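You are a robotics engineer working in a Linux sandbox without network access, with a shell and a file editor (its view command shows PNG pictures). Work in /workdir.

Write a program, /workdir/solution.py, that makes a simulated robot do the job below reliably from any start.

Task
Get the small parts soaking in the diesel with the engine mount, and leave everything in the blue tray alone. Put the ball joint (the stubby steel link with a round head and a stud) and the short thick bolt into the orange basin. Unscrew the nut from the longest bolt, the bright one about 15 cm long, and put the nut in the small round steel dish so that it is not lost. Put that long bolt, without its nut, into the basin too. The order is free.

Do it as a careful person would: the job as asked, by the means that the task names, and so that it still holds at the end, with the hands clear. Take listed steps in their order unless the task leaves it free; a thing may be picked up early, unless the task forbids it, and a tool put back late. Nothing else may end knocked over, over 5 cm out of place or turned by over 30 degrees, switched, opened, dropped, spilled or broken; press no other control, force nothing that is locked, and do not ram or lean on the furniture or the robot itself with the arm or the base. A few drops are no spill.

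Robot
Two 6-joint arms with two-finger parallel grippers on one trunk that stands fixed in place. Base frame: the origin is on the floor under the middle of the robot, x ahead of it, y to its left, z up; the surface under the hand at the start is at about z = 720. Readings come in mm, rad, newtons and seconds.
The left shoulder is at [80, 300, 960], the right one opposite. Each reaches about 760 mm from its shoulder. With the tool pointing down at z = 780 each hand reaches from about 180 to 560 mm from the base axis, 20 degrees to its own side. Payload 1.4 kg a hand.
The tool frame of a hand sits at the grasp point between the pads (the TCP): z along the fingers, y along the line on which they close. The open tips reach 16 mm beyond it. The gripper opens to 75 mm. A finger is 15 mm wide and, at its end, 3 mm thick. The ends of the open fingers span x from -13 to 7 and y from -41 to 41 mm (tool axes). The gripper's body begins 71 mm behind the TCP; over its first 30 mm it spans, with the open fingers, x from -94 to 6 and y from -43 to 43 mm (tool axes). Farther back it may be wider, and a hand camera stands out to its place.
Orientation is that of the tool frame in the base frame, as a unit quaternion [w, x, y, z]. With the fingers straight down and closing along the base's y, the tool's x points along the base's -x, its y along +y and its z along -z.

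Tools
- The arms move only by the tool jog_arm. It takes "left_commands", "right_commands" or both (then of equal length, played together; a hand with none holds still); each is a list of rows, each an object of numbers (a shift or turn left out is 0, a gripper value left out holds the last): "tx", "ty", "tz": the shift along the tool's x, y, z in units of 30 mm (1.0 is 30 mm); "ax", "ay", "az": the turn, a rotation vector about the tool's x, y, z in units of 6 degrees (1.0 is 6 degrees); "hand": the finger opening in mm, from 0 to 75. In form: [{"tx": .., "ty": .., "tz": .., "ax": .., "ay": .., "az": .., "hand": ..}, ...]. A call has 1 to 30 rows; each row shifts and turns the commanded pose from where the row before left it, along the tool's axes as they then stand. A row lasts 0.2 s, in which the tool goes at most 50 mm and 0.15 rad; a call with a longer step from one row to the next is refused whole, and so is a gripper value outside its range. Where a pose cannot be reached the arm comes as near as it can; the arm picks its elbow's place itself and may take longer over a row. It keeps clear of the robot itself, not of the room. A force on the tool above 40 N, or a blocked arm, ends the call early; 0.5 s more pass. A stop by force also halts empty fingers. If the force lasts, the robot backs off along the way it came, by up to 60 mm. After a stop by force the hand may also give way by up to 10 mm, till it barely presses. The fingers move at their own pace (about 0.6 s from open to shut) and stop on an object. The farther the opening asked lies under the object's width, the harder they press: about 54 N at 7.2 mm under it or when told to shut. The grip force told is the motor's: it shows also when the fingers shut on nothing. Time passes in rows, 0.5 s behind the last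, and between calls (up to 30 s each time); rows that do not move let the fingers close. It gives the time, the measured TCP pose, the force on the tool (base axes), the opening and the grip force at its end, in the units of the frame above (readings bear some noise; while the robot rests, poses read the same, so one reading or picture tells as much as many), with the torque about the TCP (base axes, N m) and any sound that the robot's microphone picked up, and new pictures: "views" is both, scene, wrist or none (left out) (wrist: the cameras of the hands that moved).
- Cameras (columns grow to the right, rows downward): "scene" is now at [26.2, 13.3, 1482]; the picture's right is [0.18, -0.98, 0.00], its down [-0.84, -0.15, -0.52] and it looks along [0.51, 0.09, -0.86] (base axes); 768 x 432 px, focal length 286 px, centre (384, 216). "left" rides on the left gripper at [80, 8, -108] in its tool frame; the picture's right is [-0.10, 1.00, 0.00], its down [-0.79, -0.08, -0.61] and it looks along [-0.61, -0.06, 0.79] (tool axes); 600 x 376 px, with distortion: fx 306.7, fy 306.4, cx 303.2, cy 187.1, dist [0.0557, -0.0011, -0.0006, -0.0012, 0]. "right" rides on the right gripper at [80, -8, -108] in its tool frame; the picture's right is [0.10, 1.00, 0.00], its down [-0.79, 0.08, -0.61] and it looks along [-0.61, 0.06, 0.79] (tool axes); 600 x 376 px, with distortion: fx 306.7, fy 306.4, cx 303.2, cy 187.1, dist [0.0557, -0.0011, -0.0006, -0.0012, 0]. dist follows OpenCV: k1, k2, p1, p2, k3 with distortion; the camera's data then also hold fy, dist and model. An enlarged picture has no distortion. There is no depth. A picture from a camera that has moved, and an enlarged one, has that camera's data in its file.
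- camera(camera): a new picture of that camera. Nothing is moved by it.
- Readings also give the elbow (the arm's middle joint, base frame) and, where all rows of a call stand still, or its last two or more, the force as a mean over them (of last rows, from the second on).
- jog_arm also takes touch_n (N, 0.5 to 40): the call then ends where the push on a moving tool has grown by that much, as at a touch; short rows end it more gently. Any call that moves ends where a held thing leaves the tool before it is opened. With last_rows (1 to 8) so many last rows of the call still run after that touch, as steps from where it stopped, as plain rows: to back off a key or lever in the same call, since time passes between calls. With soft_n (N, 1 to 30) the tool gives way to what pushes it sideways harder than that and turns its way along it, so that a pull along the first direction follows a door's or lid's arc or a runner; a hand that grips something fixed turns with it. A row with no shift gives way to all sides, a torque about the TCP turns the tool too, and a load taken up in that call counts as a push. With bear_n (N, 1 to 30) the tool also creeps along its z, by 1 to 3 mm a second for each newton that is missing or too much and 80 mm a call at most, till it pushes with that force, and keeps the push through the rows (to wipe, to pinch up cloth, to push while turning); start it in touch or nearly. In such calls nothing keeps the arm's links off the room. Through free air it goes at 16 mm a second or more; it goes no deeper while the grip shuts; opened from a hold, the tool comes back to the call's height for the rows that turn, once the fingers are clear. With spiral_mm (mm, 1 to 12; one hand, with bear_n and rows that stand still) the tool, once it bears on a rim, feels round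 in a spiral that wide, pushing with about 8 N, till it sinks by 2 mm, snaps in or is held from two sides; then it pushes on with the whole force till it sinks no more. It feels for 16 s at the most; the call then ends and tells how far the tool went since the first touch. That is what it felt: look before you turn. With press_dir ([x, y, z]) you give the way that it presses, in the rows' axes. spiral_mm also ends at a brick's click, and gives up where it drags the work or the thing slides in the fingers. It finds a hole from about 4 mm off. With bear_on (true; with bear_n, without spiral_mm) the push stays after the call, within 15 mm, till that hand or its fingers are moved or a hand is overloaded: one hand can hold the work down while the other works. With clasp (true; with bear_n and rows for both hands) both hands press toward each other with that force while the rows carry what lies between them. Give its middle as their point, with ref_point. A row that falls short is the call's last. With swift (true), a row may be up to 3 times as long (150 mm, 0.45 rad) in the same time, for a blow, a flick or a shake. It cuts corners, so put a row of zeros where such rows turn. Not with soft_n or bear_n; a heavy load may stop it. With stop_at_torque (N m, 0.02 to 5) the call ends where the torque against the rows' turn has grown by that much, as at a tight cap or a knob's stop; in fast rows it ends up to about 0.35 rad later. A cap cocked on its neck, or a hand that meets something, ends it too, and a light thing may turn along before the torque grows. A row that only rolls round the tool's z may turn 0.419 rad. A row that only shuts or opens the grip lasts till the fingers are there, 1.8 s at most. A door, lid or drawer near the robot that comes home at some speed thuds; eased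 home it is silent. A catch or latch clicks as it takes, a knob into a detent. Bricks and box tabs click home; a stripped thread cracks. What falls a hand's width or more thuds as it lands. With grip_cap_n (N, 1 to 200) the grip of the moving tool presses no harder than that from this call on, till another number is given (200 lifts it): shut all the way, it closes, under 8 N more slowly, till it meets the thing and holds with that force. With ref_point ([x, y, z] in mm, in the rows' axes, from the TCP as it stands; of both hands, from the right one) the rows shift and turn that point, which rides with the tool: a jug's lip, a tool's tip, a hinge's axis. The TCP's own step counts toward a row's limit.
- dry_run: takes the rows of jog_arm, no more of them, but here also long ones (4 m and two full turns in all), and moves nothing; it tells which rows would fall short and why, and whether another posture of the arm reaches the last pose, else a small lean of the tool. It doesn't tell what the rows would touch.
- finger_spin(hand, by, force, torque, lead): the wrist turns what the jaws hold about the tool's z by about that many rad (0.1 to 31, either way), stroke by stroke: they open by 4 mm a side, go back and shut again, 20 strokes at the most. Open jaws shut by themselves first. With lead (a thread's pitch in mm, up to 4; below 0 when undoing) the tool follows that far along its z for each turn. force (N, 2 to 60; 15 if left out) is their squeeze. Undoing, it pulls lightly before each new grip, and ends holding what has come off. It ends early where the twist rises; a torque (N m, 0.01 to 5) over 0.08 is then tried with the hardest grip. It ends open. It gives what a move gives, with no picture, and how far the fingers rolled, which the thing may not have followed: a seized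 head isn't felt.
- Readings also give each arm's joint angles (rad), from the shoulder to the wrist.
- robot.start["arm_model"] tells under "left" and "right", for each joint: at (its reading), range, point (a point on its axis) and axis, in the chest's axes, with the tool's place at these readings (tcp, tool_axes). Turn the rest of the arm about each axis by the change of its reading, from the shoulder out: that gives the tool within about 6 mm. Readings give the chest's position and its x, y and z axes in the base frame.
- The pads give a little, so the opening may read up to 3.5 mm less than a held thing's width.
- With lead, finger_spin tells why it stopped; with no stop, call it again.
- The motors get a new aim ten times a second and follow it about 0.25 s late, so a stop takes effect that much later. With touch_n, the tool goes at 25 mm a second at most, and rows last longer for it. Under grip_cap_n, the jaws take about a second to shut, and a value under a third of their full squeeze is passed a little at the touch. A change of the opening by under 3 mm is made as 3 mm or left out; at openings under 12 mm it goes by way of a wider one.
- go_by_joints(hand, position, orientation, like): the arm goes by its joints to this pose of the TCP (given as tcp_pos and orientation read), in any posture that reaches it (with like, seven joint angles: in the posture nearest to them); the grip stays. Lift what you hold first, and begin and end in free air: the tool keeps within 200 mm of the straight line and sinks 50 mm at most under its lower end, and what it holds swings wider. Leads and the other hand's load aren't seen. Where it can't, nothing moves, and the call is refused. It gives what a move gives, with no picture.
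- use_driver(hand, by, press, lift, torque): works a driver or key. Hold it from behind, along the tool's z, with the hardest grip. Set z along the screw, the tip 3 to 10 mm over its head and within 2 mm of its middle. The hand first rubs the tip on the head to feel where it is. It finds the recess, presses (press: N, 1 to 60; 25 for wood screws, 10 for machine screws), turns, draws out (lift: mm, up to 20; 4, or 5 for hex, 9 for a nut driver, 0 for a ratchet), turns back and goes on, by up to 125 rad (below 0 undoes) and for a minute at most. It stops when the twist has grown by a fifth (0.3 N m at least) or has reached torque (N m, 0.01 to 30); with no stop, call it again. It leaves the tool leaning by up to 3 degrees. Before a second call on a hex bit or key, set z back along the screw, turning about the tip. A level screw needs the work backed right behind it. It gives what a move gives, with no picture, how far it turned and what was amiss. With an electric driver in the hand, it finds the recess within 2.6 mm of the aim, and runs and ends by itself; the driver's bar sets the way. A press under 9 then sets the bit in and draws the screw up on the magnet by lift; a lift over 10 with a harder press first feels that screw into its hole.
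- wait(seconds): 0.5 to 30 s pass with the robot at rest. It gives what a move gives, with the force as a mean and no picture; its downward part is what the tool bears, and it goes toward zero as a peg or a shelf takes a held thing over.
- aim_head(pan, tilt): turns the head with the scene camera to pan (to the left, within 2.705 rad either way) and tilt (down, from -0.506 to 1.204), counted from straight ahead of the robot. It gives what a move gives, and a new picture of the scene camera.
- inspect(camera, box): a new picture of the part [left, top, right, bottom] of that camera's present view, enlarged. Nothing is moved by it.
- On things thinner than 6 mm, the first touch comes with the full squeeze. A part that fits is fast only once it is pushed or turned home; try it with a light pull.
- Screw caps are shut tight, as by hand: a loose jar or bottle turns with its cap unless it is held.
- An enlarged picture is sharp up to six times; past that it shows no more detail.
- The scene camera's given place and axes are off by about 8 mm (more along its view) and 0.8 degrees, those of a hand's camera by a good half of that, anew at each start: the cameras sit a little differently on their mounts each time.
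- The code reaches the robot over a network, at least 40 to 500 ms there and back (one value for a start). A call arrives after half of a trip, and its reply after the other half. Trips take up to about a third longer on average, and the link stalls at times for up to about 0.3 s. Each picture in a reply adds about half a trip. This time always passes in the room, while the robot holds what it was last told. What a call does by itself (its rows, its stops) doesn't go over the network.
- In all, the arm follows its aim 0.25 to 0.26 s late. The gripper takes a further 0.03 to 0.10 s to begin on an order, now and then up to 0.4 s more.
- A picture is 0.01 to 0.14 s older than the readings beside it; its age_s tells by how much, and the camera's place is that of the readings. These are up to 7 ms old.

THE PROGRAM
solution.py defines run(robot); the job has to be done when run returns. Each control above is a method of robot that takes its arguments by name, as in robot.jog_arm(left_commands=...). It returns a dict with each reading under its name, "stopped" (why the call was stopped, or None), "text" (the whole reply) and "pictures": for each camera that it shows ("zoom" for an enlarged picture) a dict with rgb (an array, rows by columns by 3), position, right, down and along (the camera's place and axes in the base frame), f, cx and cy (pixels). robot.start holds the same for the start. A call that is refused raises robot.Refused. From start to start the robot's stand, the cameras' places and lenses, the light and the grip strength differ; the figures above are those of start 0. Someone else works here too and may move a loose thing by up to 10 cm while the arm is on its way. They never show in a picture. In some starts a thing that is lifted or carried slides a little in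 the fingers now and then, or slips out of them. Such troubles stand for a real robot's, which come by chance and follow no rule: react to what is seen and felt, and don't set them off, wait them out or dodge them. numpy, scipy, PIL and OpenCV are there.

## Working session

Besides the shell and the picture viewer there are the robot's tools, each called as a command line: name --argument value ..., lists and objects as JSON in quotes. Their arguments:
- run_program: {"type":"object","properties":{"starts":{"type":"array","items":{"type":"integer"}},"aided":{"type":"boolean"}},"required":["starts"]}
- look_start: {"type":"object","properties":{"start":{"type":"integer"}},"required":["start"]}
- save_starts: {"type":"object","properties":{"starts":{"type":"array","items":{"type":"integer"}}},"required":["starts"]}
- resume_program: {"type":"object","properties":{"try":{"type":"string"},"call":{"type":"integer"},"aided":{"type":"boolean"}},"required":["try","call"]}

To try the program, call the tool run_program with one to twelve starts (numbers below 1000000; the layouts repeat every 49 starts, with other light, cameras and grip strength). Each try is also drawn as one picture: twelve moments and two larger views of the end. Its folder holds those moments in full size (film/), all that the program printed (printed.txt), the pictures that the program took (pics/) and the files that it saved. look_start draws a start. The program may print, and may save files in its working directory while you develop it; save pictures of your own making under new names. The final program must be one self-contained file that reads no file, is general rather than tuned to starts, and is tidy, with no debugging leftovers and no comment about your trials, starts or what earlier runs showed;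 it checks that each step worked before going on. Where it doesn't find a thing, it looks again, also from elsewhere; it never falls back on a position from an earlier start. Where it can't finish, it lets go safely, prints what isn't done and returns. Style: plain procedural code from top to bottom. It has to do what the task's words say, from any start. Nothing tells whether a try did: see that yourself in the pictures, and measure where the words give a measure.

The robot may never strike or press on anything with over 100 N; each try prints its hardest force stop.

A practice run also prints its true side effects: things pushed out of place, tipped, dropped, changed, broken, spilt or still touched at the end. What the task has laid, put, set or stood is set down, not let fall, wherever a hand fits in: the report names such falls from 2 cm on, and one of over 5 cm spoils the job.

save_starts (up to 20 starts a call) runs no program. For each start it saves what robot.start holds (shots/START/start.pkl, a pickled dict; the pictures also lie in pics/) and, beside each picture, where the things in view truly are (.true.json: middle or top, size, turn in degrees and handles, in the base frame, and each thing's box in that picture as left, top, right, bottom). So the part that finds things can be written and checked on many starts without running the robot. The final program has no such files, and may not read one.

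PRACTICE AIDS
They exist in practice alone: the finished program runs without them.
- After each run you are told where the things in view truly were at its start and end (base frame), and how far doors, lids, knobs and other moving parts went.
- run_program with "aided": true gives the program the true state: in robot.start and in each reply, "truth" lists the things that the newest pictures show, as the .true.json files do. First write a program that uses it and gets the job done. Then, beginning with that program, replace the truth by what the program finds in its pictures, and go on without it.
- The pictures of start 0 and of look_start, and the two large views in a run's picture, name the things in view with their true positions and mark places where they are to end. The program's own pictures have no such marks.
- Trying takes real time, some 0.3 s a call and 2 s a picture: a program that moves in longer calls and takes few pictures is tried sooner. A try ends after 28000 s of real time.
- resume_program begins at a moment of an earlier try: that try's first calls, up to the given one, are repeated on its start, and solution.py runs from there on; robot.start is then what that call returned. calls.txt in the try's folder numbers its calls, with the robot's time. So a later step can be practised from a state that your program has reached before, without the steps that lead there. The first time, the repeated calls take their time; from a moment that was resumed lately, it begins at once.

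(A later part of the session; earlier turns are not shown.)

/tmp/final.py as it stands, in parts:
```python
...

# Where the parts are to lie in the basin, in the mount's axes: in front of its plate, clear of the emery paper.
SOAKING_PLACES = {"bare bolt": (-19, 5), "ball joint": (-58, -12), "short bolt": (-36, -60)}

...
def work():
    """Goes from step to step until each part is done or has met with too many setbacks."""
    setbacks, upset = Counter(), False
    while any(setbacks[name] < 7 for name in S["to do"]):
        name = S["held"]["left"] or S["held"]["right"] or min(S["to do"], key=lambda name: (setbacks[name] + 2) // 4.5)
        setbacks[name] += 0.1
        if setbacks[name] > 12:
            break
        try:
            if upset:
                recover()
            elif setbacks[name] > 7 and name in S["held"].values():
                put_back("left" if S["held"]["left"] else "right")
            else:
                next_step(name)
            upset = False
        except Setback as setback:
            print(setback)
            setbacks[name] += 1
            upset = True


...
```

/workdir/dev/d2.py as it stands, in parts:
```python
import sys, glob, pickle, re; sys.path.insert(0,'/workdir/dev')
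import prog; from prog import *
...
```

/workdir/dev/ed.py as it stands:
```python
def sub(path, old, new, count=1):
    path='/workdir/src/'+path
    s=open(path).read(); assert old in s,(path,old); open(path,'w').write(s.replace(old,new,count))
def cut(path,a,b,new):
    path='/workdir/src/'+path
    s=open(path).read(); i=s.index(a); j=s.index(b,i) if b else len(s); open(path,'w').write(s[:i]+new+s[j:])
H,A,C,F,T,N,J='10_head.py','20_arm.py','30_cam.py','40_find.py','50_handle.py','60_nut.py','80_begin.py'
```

View /tmp/d.png

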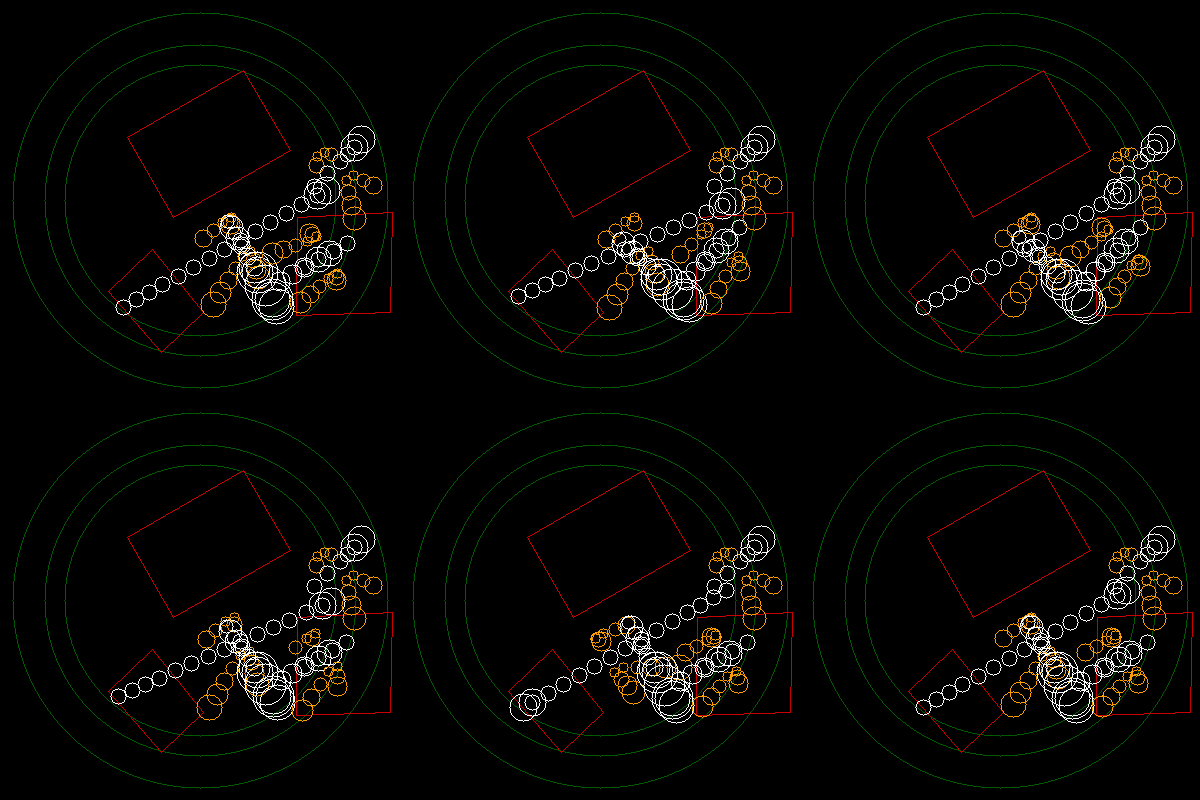

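```bash
cd /workdir; python3 - <<'EOF'
import sys; sys.path.insert(0,'/workdir/dev')
from ed import *
sub(H,'''in front of its plate, clear of the emery paper.
SOAKING_PLACES = {"bare bolt": (-19, 5), "ball joint": (-58, -12), "short bolt": (-36, -60)}''','''on the open floor before and beside its plate.
SOAKING_PLACES = {"bare bolt": (-19, 24), "ball joint": (-58, -4), "short bolt": (-22, -64)}''')
sub(J,'(setbacks[name] + 2) // 4.5','setbacks[name] // 4.5')
EOF
python3 dev/final.py; cp solution.py dev/final_v4.py; rm -rf /tmp/src_v4; cp -r src /tmp/src_v4; diff dev/final_v3.py dev/final_v4.py
```

```text
1397 lines; dropped 30
62,63c62,63
< # Where the parts are to lie in the basin, in the mount's axes: in front of its plate, clear of the emery paper.
< SOAKING_PLACES = {"bare bolt": (-19, 5), "ball joint": (-58, -12), "short bolt": (-36, -60)}
---
> # Where the parts are to lie in the basin, in the mount's axes: on the open floor before and beside its plate.
> SOAKING_PLACES = {"bare bolt": (-19, 24), "ball joint": (-58, -4), "short bolt": (-22, -64)}
1046,1047c1046
<         merit = gap - cost - sum(weight * max([0] + [4 - gap_between(some, laid) for laid in S["laid"]])
<                                  for some, weight in ((balls[:-len(load)], 0.8), (balls[-len(load):], 0.3)))
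---
>         merit = gap - cost - 0.6 * sum(max(0, 4 - gap_between(balls, laid)) for laid in S["laid"])
1359c1358
<             S["to do"], key=lambda name: (name not in S["delivered"], (setbacks[name] + 2) // 4.5))
---
>             S["to do"], key=lambda name: (name not in S["delivered"], setbacks[name] // 4.5))
```

run_program --starts '[240,241,242,243,244,245,246,247,248,249,250,251]'

```text
start 240: the program ran to its end; ended at 854 s after 418 calls; force stops 0; side effects: none; picture: runs/038_start240/film.png
truly, at the start (base frame, mm): ball joint middle [456.0, -303.0, 730.0], turned -90.0 degrees; wash basin middle [640.0, -50.0, 789.0], turned -90.0 degrees; thick short bolt middle [389.0, -220.0, 727.0], turned -90.0 degrees; longest bolt middle [427.0, 220.0, 728.0], turned -90.0 degrees; ball stud middle [479.0, -334.0, 732.0], turned to -0.0 degrees (shut 0.0, open 22.0); bolt nut middle [378.0, 220.0, 728.0], turned -90.0 degrees; wash rag middle [599.0, -141.0, 733.0], its own corners [[570.0, -169.0, 750.0], [632.0, -170.0, 740.0], [629.0, -111.0, 724.0], [568.0, -110.0, 729.0]], 96% lying open; steel parts dish middle [670.0, 270.0, 741.0], turned -90.0 degrees; emery paper middle [578.0, -23.0, 734.0], its own corners [[570.0, -52.0, 724.0], [609.0, -20.0, 724.0], [583.0, 7.0, 724.0], [545.0, -26.0, 730.0]], 83% lying open; engine mount middle [687.0, -47.0, 793.0], turned 120.0 degrees; mount bracket middle [650.0, 646.0, 745.0], turned -90.0 degrees
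truly, at the end (base frame, mm): ball joint middle [596.0, -110.0, 736.0], turned 22.0 degrees; wash basin middle [640.0, -50.0, 789.0], turned -90.0 degrees; mount bracket middle [650.0, 646.0, 745.0], turned -90.0 degrees
truly, parts that move: ball stud turns from 0 (shut) to 22 (open) degrees: -0 at the start, -0 to -0 on the way, -0 at the end
the short bolt is not where it was
the right hand was stopped: stopped in row 6 (right hand): the held thing left the tool; the commanded pose is now the measured one
the short bolt has slipped from the right hand
All done.

start 241: the program ran to its end; ended at 799 s after 386 calls; force stops 0; side effects: none; picture: runs/038_start241/film.png
truly, at the start (base frame, mm): ball joint middle [456.0, -303.0, 730.0], turned -90.0 degrees; wash basin middle [640.0, -50.0, 789.0], turned -90.0 degrees; thick short bolt middle [389.0, -220.0, 727.0], turned -90.0 degrees; longest bolt middle [427.0, 220.0, 728.0], turned -90.0 degrees; ball stud middle [479.0, -334.0, 732.0], turned to -0.0 degrees (shut 0.0, open 22.0); bolt nut middle [378.0, 220.0, 728.0], turned -90.0 degrees; wash rag middle [599.0, -141.0, 733.0], its own corners [[570.0, -169.0, 750.0], [632.0, -170.0, 740.0], [629.0, -111.0, 724.0], [568.0, -110.0, 729.0]], 96% lying open; steel parts dish middle [670.0, 270.0, 741.0], turned -90.0 degrees; emery paper middle [578.0, -23.0, 734.0], its own corners [[570.0, -52.0, 724.0], [609.0, -20.0, 724.0], [583.0, 7.0, 724.0], [545.0, -26.0, 730.0]], 83% lying open; engine mount middle [687.0, -47.0, 793.0], turned 120.0 degrees
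truly, at the end (base frame, mm): ball joint middle [592.0, -107.0, 735.0], turned 24.0 degrees; wash basin middle [640.0, -50.0, 789.0], turned -90.0 degrees; longest bolt middle [607.0, -65.0, 731.0], turned -146.0 degrees; mount bracket middle [650.0, 646.0, 745.0], turned -90.0 degrees
truly, parts that move: ball stud turns from 0 (shut) to 22 (open) degrees: -0 at the start, -0 to -0 on the way, -0 at the end
All done.

start 242: the program ran to its end; ended at 720 s after 394 calls; force stops 0; side effects: none; picture: runs/038_start242/film.png
truly, at the start (base frame, mm): ball joint middle [456.0, -303.0, 730.0], turned -90.0 degrees; wash basin middle [640.0, -50.0, 789.0], turned -90.0 degrees; thick short bolt middle [389.0, -220.0, 727.0], turned -90.0 degrees; longest bolt middle [427.0, 220.0, 728.0], turned -90.0 degrees; ball stud middle [479.0, -334.0, 732.0], turned to -0.0 degrees (shut 0.0, open 22.0); bolt nut middle [378.0, 220.0, 728.0], turned -90.0 degrees; wash rag middle [599.0, -141.0, 733.0], its own corners [[570.0, -169.0, 750.0], [632.0, -170.0, 740.0], [629.0, -111.0, 724.0], [568.0, -110.0, 729.0]], 96% lying open; steel parts dish middle [670.0, 270.0, 741.0], turned -90.0 degrees; emery paper middle [578.0, -23.0, 734.0], its own corners [[570.0, -52.0, 724.0], [609.0, -20.0, 724.0], [583.0, 7.0, 724.0], [545.0, -26.0, 730.0]], 83% lying open; engine mount middle [687.0, -47.0, 793.0], turned 120.0 degrees; mount bracket middle [650.0, 646.0, 745.0], turned -90.0 degrees
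truly, at the end (base frame, mm): ball joint middle [596.0, -106.0, 735.0], turned 21.0 degrees; wash basin middle [640.0, -50.0, 789.0], turned -90.0 degrees; longest bolt middle [616.0, -63.0, 731.0], turned 26.0 degrees; mount bracket middle [650.0, 646.0, 745.0], turned -90.0 degrees
truly, parts that move: ball stud turns from 0 (shut) to 22 (open) degrees: -0 at the start, -0 to -0 on the way, -0 at the end
All done.

start 243: the program ran to its end; ended at 799 s after 383 calls; force stops 0; side effects: none; picture: runs/038_start243/film.png
truly, at the start (base frame, mm): ball joint middle [456.0, -303.0, 730.0], turned -90.0 degrees; wash basin middle [640.0, -50.0, 789.0], turned -90.0 degrees; thick short bolt middle [389.0, -220.0, 727.0], turned -90.0 degrees; longest bolt middle [427.0, 220.0, 728.0], turned -90.0 degrees; ball stud middle [479.0, -334.0, 732.0], turned to -0.0 degrees (shut 0.0, open 22.0); bolt nut middle [378.0, 220.0, 728.0], turned -90.0 degrees; wash rag middle [599.0, -141.0, 733.0], its own corners [[570.0, -169.0, 750.0], [632.0, -170.0, 740.0], [629.0, -111.0, 724.0], [568.0, -110.0, 729.0]], 96% lying open; steel parts dish middle [670.0, 270.0, 741.0], turned -90.0 degrees; emery paper middle [578.0, -23.0, 734.0], its own corners [[570.0, -52.0, 724.0], [609.0, -20.0, 724.0], [583.0, 7.0, 724.0], [545.0, -26.0, 730.0]], 83% lying open; engine mount middle [687.0, -47.0, 793.0], turned 120.0 degrees; mount bracket middle [650.0, 646.0, 745.0], turned -90.0 degrees
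truly, at the end (base frame, mm): ball joint middle [609.0, -94.0, 735.0], turned -171.0 degrees; wash basin middle [640.0, -50.0, 789.0], turned -90.0 degrees; thick short bolt middle [641.0, -139.0, 735.0], turned -94.0 degrees; mount bracket middle [650.0, 646.0, 745.0], turned -90.0 degrees
truly, parts that move: ball stud turns from 0 (shut) to 22 (open) degrees: -0 at the start, -0.1 to -0 on the way, -0.1 at the end
All done.

start 244: the program ran to its end; ended at 785 s after 391 calls; force stops 0; side effects: none; picture: runs/038_start244/film.png
truly, at the start (base frame, mm): ball joint middle [456.0, -303.0, 730.0], turned -90.0 degrees; wash basin middle [640.0, -50.0, 789.0], turned -90.0 degrees; thick short bolt middle [389.0, -220.0, 727.0], turned -90.0 degrees; longest bolt middle [427.0, 220.0, 728.0], turned -90.0 degrees; bolt nut middle [378.0, 220.0, 728.0], turned -90.0 degrees; ball stud middle [479.0, -334.0, 732.0], turned to -0.0 degrees (shut 0.0, open 22.0); wash rag middle [599.0, -141.0, 733.0], its own corners [[570.0, -169.0, 750.0], [632.0, -170.0, 740.0], [629.0, -111.0, 724.0], [568.0, -110.0, 729.0]], 96% lying open; steel parts dish middle [670.0, 270.0, 741.0], turned -90.0 degrees; emery paper middle [578.0, -23.0, 734.0], its own corners [[570.0, -52.0, 724.0], [609.0, -20.0, 724.0], [583.0, 7.0, 724.0], [545.0, -26.0, 730.0]], 83% lying open; engine mount middle [687.0, -47.0, 793.0], turned 120.0 degrees
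truly, at the end (base frame, mm): ball joint middle [593.0, -108.0, 735.0], turned 23.0 degrees; wash basin middle [640.0, -50.0, 789.0], turned -90.0 degrees; mount bracket middle [650.0, 646.0, 745.0], turned -90.0 degrees
truly, parts that move: ball stud turns from 0 (shut) to 22 (open) degrees: -0 at the start, -0 to -0 on the way, -0 at the end
All done.

start 245: the program ran to its end; ended at 825 s after 392 calls; force stops 0; side effects: none; picture: runs/038_start245/film.png
truly, at the start (base frame, mm): ball joint middle [406.0, -353.0, 730.0], turned -90.0 degrees; wash basin middle [590.0, -100.0, 789.0], turned -90.0 degrees; thick short bolt middle [339.0, -270.0, 727.0], turned -90.0 degrees; longest bolt middle [377.0, 170.0, 728.0], turned -90.0 degrees; ball stud middle [429.0, -384.0, 732.0], turned to -0.0 degrees (shut 0.0, open 22.0); wash rag middle [549.0, -191.0, 733.0], its own corners [[520.0, -219.0, 750.0], [582.0, -220.0, 740.0], [579.0, -161.0, 724.0], [518.0, -160.0, 729.0]], 96% lying open; steel parts dish middle [620.0, 220.0, 741.0], turned -90.0 degrees; emery paper middle [528.0, -73.0, 734.0], its own corners [[520.0, -102.0, 724.0], [559.0, -70.0, 724.0], [533.0, -43.0, 724.0], [495.0, -76.0, 730.0]], 83% lying open; engine mount middle [637.0, -97.0, 793.0], turned 120.0 degrees; stud nut middle [630.0, -60.0, 832.0], turned 120.0 degrees; mount bracket middle [600.0, 596.0, 745.0], turned -90.0 degrees
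truly, at the end (base frame, mm): ball joint middle [542.0, -154.0, 735.0], turned 20.0 degrees; wash basin middle [590.0, -100.0, 789.0], turned -90.0 degrees; longest bolt middle [561.0, -112.0, 731.0], turned -147.0 degrees; mount bracket middle [600.0, 596.0, 745.0], turned -90.0 degrees
truly, parts that move: ball stud turns from 0 (shut) to 22 (open) degrees: -0 at the start, -0 to -0 on the way, -0 at the end
All done.

start 246: the program ran to its end; ended at 762 s after 383 calls; force stops 0; side effects: none; picture: runs/038_start246/film.png
truly, at the start (base frame, mm): ball joint middle [456.0, -253.0, 730.0], turned -90.0 degrees; wash basin middle [640.0, 0.0, 789.0], turned -90.0 degrees; thick short bolt middle [389.0, -170.0, 727.0], turned -90.0 degrees; longest bolt middle [427.0, 270.0, 728.0], turned -90.0 degrees; bolt nut middle [378.0, 270.0, 728.0], turned -90.0 degrees; ball stud middle [479.0, -284.0, 732.0], turned to -0.0 degrees (shut 0.0, open 22.0); steel parts dish middle [670.0, 320.0, 741.0], turned -90.0 degrees; wash rag middle [599.0, -91.0, 733.0], its own corners [[570.0, -119.0, 750.0], [632.0, -120.0, 740.0], [629.0, -61.0, 724.0], [568.0, -60.0, 729.0]], 96% lying open; emery paper middle [578.0, 27.0, 734.0], its own corners [[570.0, -2.0, 724.0], [609.0, 30.0, 724.0], [583.0, 57.0, 724.0], [545.0, 24.0, 730.0]], 83% lying open; engine mount middle [687.0, 3.0, 793.0], turned 120.0 degrees
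truly, at the end (base frame, mm): ball joint middle [601.0, -59.0, 735.0], turned 38.0 degrees; wash basin middle [640.0, 0.0, 789.0], turned -90.0 degrees; longest bolt middle [613.0, -17.0, 731.0], turned -20.0 degrees; mount bracket middle [650.0, 696.0, 745.0], turned -90.0 degrees
truly, parts that move: ball stud turns from 0 (shut) to 22 (open) degrees: -0 at the start, -0 to -0 on the way, -0 at the end
All done.

start 247: the program ran to its end; ended at 757 s after 406 calls; force stops 0; side effects: none; picture: runs/038_start247/film.png
truly, at the start (base frame, mm): ball joint middle [406.0, -303.0, 730.0], turned -90.0 degrees; wash basin middle [590.0, -50.0, 789.0], turned -90.0 degrees; thick short bolt middle [339.0, -220.0, 727.0], turned -90.0 degrees; longest bolt middle [377.0, 220.0, 728.0], turned -90.0 degrees; ball stud middle [429.0, -334.0, 732.0], turned to -0.0 degrees (shut 0.0, open 22.0); bolt nut middle [328.0, 220.0, 728.0], turned -90.0 degrees; wash rag middle [549.0, -141.0, 733.0], its own corners [[520.0, -169.0, 750.0], [582.0, -170.0, 740.0], [579.0, -111.0, 724.0], [518.0, -110.0, 729.0]], 96% lying open; steel parts dish middle [620.0, 270.0, 741.0], turned -90.0 degrees; emery paper middle [528.0, -23.0, 734.0], its own corners [[520.0, -52.0, 724.0], [559.0, -20.0, 724.0], [533.0, 7.0, 724.0], [495.0, -26.0, 730.0]], 83% lying open; engine mount middle [637.0, -47.0, 793.0], turned 120.0 degrees; stud nut middle [630.0, -10.0, 832.0], turned 120.0 degrees; mount bracket middle [600.0, 646.0, 745.0], turned -90.0 degrees
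truly, at the end (base frame, mm): ball joint middle [537.0, -110.0, 736.0], turned 29.0 degrees; wash basin middle [590.0, -50.0, 789.0], turned -90.0 degrees; mount bracket middle [600.0, 646.0, 745.0], turned -90.0 degrees
truly, parts that move: ball stud turns from 0 (shut) to 22 (open) degrees: -0 at the start, -0 to -0 on the way, -0 at the end
All done.

start 248: the program ran to its end; ended at 739 s after 407 calls; force stops 0; side effects: none; picture: runs/038_start248/film.png
truly, at the start (base frame, mm): ball joint middle [506.0, -303.0, 730.0], turned -90.0 degrees; wash basin middle [690.0, -50.0, 789.0], turned -90.0 degrees; thick short bolt middle [439.0, -220.0, 727.0], turned -90.0 degrees; longest bolt middle [477.0, 220.0, 728.0], turned -90.0 degrees; bolt nut middle [428.0, 220.0, 728.0], turned -90.0 degrees; ball stud middle [529.0, -334.0, 732.0], turned to -0.0 degrees (shut 0.0, open 22.0); wash rag middle [649.0, -141.0, 733.0], its own corners [[620.0, -169.0, 750.0], [682.0, -170.0, 740.0], [679.0, -111.0, 724.0], [618.0, -110.0, 729.0]], 96% lying open; steel parts dish middle [720.0, 270.0, 741.0], turned -90.0 degrees; emery paper middle [628.0, -23.0, 734.0], its own corners [[620.0, -52.0, 724.0], [659.0, -20.0, 724.0], [633.0, 7.0, 724.0], [595.0, -26.0, 730.0]], 83% lying open; engine mount middle [737.0, -47.0, 793.0], turned 120.0 degrees
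truly, at the end (base frame, mm): ball joint middle [641.0, -107.0, 735.0], turned 29.0 degrees; wash basin middle [690.0, -50.0, 789.0], turned -90.0 degrees; longest bolt middle [675.0, -52.0, 731.0], turned 48.0 degrees
truly, parts that move: ball stud turns from 0 (shut) to 22 (open) degrees: -0 at the start, -0 to -0 on the way, -0 at the end
All done.

start 249: the program ran to its end; ended at 719 s after 388 calls; force stops 0; side effects: none; picture: runs/038_start249/film.png
truly, at the start (base frame, mm): ball joint middle [456.0, -353.0, 730.0], turned -90.0 degrees; wash basin middle [640.0, -100.0, 789.0], turned -90.0 degrees; thick short bolt middle [389.0, -270.0, 727.0], turned -90.0 degrees; longest bolt middle [427.0, 170.0, 728.0], turned -90.0 degrees; ball stud middle [479.0, -384.0, 732.0], turned to -0.0 degrees (shut 0.0, open 22.0); bolt nut middle [378.0, 170.0, 728.0], turned -90.0 degrees; wash rag middle [599.0, -191.0, 733.0], its own corners [[570.0, -219.0, 750.0], [632.0, -220.0, 740.0], [629.0, -161.0, 724.0], [568.0, -160.0, 729.0]], 96% lying open; steel parts dish middle [670.0, 220.0, 741.0], turned -90.0 degrees; emery paper middle [578.0, -73.0, 734.0], its own corners [[570.0, -102.0, 724.0], [609.0, -70.0, 724.0], [583.0, -43.0, 724.0], [545.0, -76.0, 730.0]], 83% lying open; engine mount middle [687.0, -97.0, 793.0], turned 120.0 degrees; stud nut middle [680.0, -60.0, 832.0], turned 120.0 degrees; mount bracket middle [650.0, 596.0, 745.0], turned -90.0 degrees
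truly, at the end (base frame, mm): ball joint middle [593.0, -153.0, 735.0], turned 22.0 degrees; wash basin middle [640.0, -100.0, 789.0], turned -90.0 degrees; mount bracket middle [650.0, 596.0, 745.0], turned -90.0 degrees
truly, parts that move: ball stud turns from 0 (shut) to 22 (open) degrees: -0 at the start, -0 to -0 on the way, -0 at the end
All done.

start 250: the program ran to its end; ended at 851 s after 378 calls; force stops 0; side effects: none; picture: runs/038_start250/film.png
truly, at the start (base frame, mm): ball joint middle [456.0, -303.0, 730.0], turned -90.0 degrees; wash basin middle [640.0, -50.0, 789.0], turned -90.0 degrees; thick short bolt middle [389.0, -220.0, 727.0], turned -90.0 degrees; longest bolt middle [427.0, 220.0, 728.0], turned -90.0 degrees; ball stud middle [479.0, -334.0, 732.0], turned to -0.0 degrees (shut 0.0, open 22.0); bolt nut middle [378.0, 220.0, 728.0], turned -90.0 degrees; wash rag middle [599.0, -141.0, 733.0], its own corners [[570.0, -169.0, 750.0], [632.0, -170.0, 740.0], [629.0, -111.0, 724.0], [568.0, -110.0, 729.0]], 96% lying open; steel parts dish middle [670.0, 270.0, 741.0], turned -90.0 degrees; emery paper middle [578.0, -23.0, 734.0], its own corners [[570.0, -52.0, 724.0], [609.0, -20.0, 724.0], [583.0, 7.0, 724.0], [545.0, -26.0, 730.0]], 83% lying open; engine mount middle [687.0, -47.0, 793.0], turned 120.0 degrees; stud nut middle [680.0, -10.0, 832.0], turned 120.0 degrees; mount bracket middle [650.0, 646.0, 745.0], turned -90.0 degrees
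truly, at the end (base frame, mm): ball joint middle [590.0, -110.0, 736.0], turned 24.0 degrees; wash basin middle [640.0, -50.0, 789.0], turned -90.0 degrees; longest bolt middle [604.0, -61.0, 732.0], turned -152.0 degrees; mount bracket middle [650.0, 646.0, 745.0], turned -90.0 degrees
truly, parts that move: ball stud turns from 0 (shut) to 22 (open) degrees: -0 at the start, -0 to -0 on the way, -0 at the end
All done.

start 251: the program ran to its end; ended at 829 s after 409 calls; force stops 0; side effects: none; picture: runs/038_start251/film.png
truly, at the start (base frame, mm): ball joint middle [406.0, -353.0, 730.0], turned -90.0 degrees; wash basin middle [590.0, -100.0, 789.0], turned -90.0 degrees; thick short bolt middle [339.0, -270.0, 727.0], turned -90.0 degrees; longest bolt middle [377.0, 170.0, 728.0], turned -90.0 degrees; ball stud middle [429.0, -384.0, 732.0], turned to -0.0 degrees (shut 0.0, open 22.0); wash rag middle [549.0, -191.0, 733.0], its own corners [[520.0, -219.0, 750.0], [582.0, -220.0, 740.0], [579.0, -161.0, 724.0], [518.0, -160.0, 729.0]], 96% lying open; steel parts dish middle [620.0, 220.0, 741.0], turned -90.0 degrees; emery paper middle [528.0, -73.0, 734.0], its own corners [[520.0, -102.0, 724.0], [559.0, -70.0, 724.0], [533.0, -43.0, 724.0], [495.0, -76.0, 730.0]], 83% lying open; engine mount middle [637.0, -97.0, 793.0], turned 120.0 degrees; mount bracket middle [600.0, 596.0, 745.0], turned -90.0 degrees
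truly, at the end (base frame, mm): ball joint middle [531.0, -162.0, 739.0], turned 4.0 degrees; wash basin middle [590.0, -100.0, 789.0], turned -90.0 degrees; mount bracket middle [600.0, 596.0, 745.0], turned -90.0 degrees
truly, parts that move: ball stud turns from 0 (shut) to 22 (open) degrees: -0 at the start, -0.3 to 11.9 on the way, 11.9 at the end
All done.
```

```bash
cd /workdir && cat dev/endsheet.py && python3 dev/endsheet.py 038 && ls runs 2>/dev/null | tail -5; ls; cmp solution.py dev/final_v4.py && echo same
```

```text
"""endsheet.py RUN : the basin and the dish in each try's last enlarged pictures."""
import sys, glob, json, re, cv2, numpy as np
run = sys.argv[1]
cells = []
for d in sorted(glob.glob("/workdir/runs/%s_start*" % run), key=lambda p: int(p.split("start")[-1])):
    js = sorted(glob.glob(d + "/pics/*zoom*.json"), key=lambda p: int(re.findall(r"(\d+)_", p.split("/")[-1])[0]))
    js = [j for j in js if not j.endswith("true.json")][-9:]
    im = lambda j: cv2.imread(j.replace(".json", ".png"))
    # order of the last calls: basin, dish, six survey tiles
    basin, dish = im(js[-8]), im(js[-5])
    h, w = basin.shape[:2]
    a = basin[int(h * .30):int(h * .85), int(w * .34):int(w * .66)]
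    a = cv2.resize(a, (270, 260), interpolation=cv2.INTER_AREA)
    a = np.clip(255 * (a / 255.) ** 0.6, 0, 255).astype(np.uint8)
    g = cv2.GaussianBlur(dish.min(2).astype(np.float32), (0, 0), 22)
    y, x = np.unravel_index(g.argmax(), g.shape)
    p = cv2.copyMakeBorder(dish, 130, 130, 130, 130, cv2.BORDER_CONSTANT)
    b = cv2.resize(p[y + 10:y + 250, x + 40:x + 220], (195, 260), interpolation=cv2.INTER_AREA)
    cell = np.hstack([a, b]); cv2.putText(cell, d.split("start")[-1], (4, 20), 0, 0.7, (0, 255, 255), 2)
    cells.append(cell)
while len(cells) % 3: cells.append(np.zeros_like(cells[0]))
cv2.imwrite("/tmp/end.png", np.vstack([np.hstack(cells[i:i + 3]) for i in range(0, len(cells), 3)]))
038_start247
038_start248
038_start249
038_start250
038_start251
__pycache__
dev
pics
runs
shots
solution.py
src
start0
same
```

View /tmp/end.png

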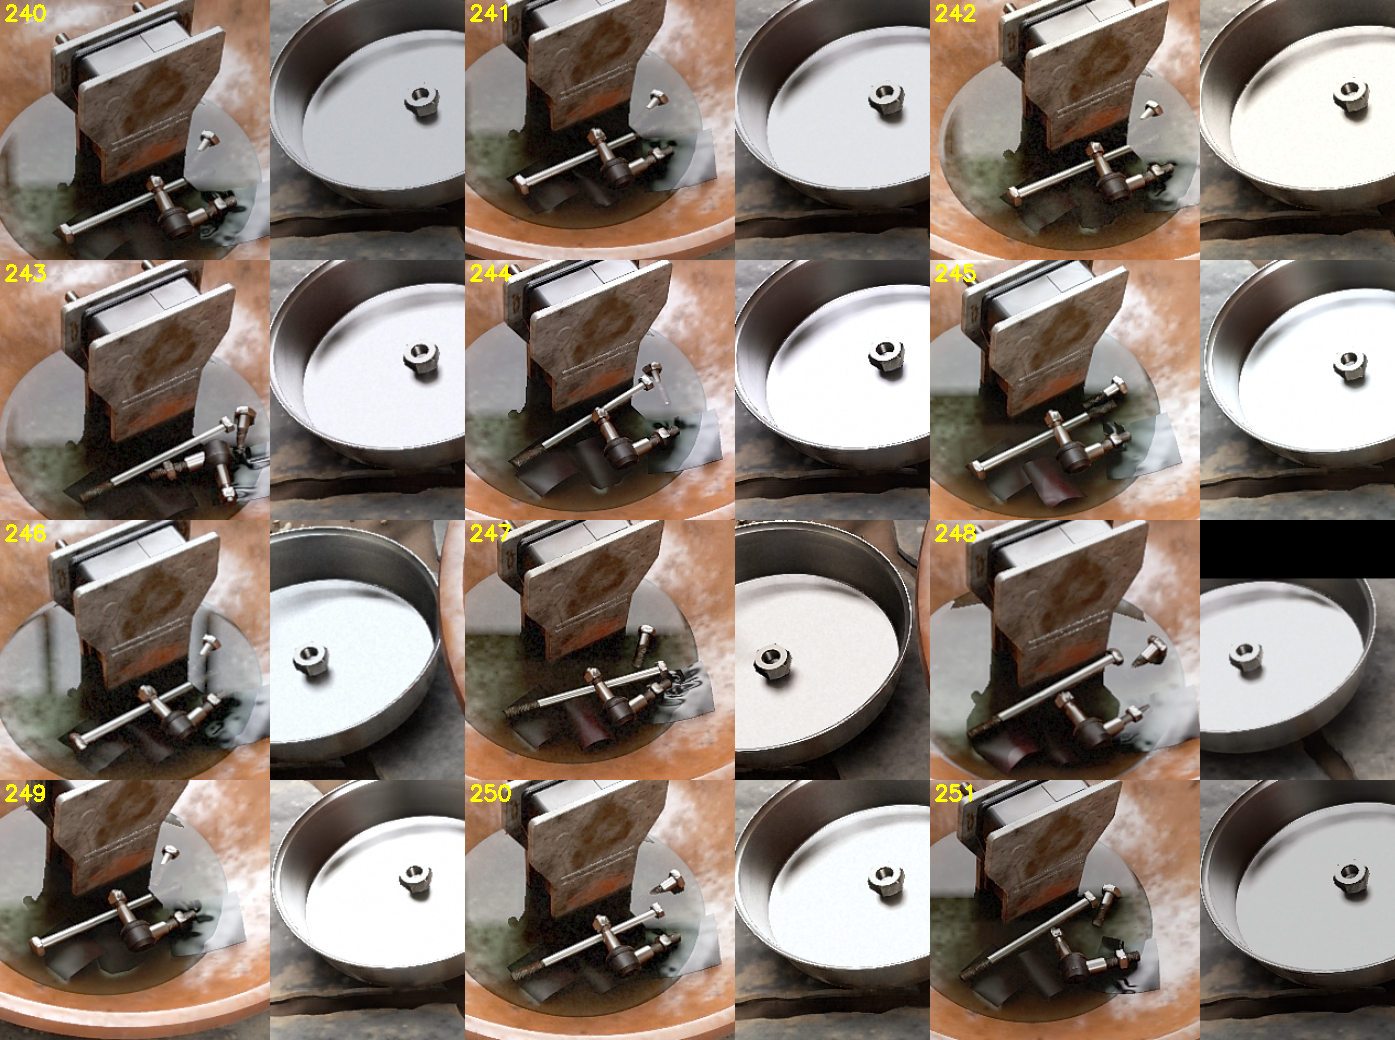

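```bash
cd /workdir && ls runs/038_start251 runs/038_start251/film; cat runs/038_start251/printed.txt; echo ----; cat runs/038_start240/printed.txt; wc -l solution.py
```

```text
runs/038_start251:
calls.txt
film
film.png
pics
printed.txt
solution.py

runs/038_start251/film:
00_0s.png
01_29s.png
02_76s.png
03_117s.png
04_202s.png
05_294s.png
06_412s.png
07_568s.png
08_689s.png
09_734s.png
10_797s.png
11_829s.png
All done.
----
the short bolt is not where it was
the right hand was stopped: stopped in row 6 (right hand): the held thing left the tool; the commanded pose is now the measured one
the short bolt has slipped from the right hand
All done.
1396 solution.py
```

```bash
cd /workdir && cat > /tmp/big.py <<'E'
import sys, glob, re, cv2, numpy as np
cells=[]
for s in sys.argv[2:]:
    d="/workdir/runs/%s_start%s"%(sys.argv[1],s)
    js = sorted(glob.glob(d + "/pics/*zoom*.json"), key=lambda p: int(re.findall(r"(\d+)_", p.split("/")[-1])[0]))
    js = [j for j in js if not j.endswith("true.json")][-9:]
    b=cv2.imread(js[-8].replace(".json",".png"))
    h,w=b.shape[:2]
    a=b[int(h*.45):int(h*.88), int(w*.34):int(w*.70)]
    a=cv2.resize(a,(660,int(660*a.shape[0]/a.shape[1])),interpolation=cv2.INTER_CUBIC)
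    a=np.clip(255*(a/255.)**0.6,0,255).astype(np.uint8)
    cv2.putText(a,s,(4,20),0,0.7,(0,255,255),2)
    cells.append(a)
H=min(c.shape[0] for c in cells)
cells=[c[:H] for c in cells]
cv2.imwrite("/tmp/big.png",np.vstack([np.hstack(cells[i:i+2]) for i in range(0,len(cells),2)]))
E
python3 /tmp/big.py 038 251 240 243 247
```

```text
(no output)
```

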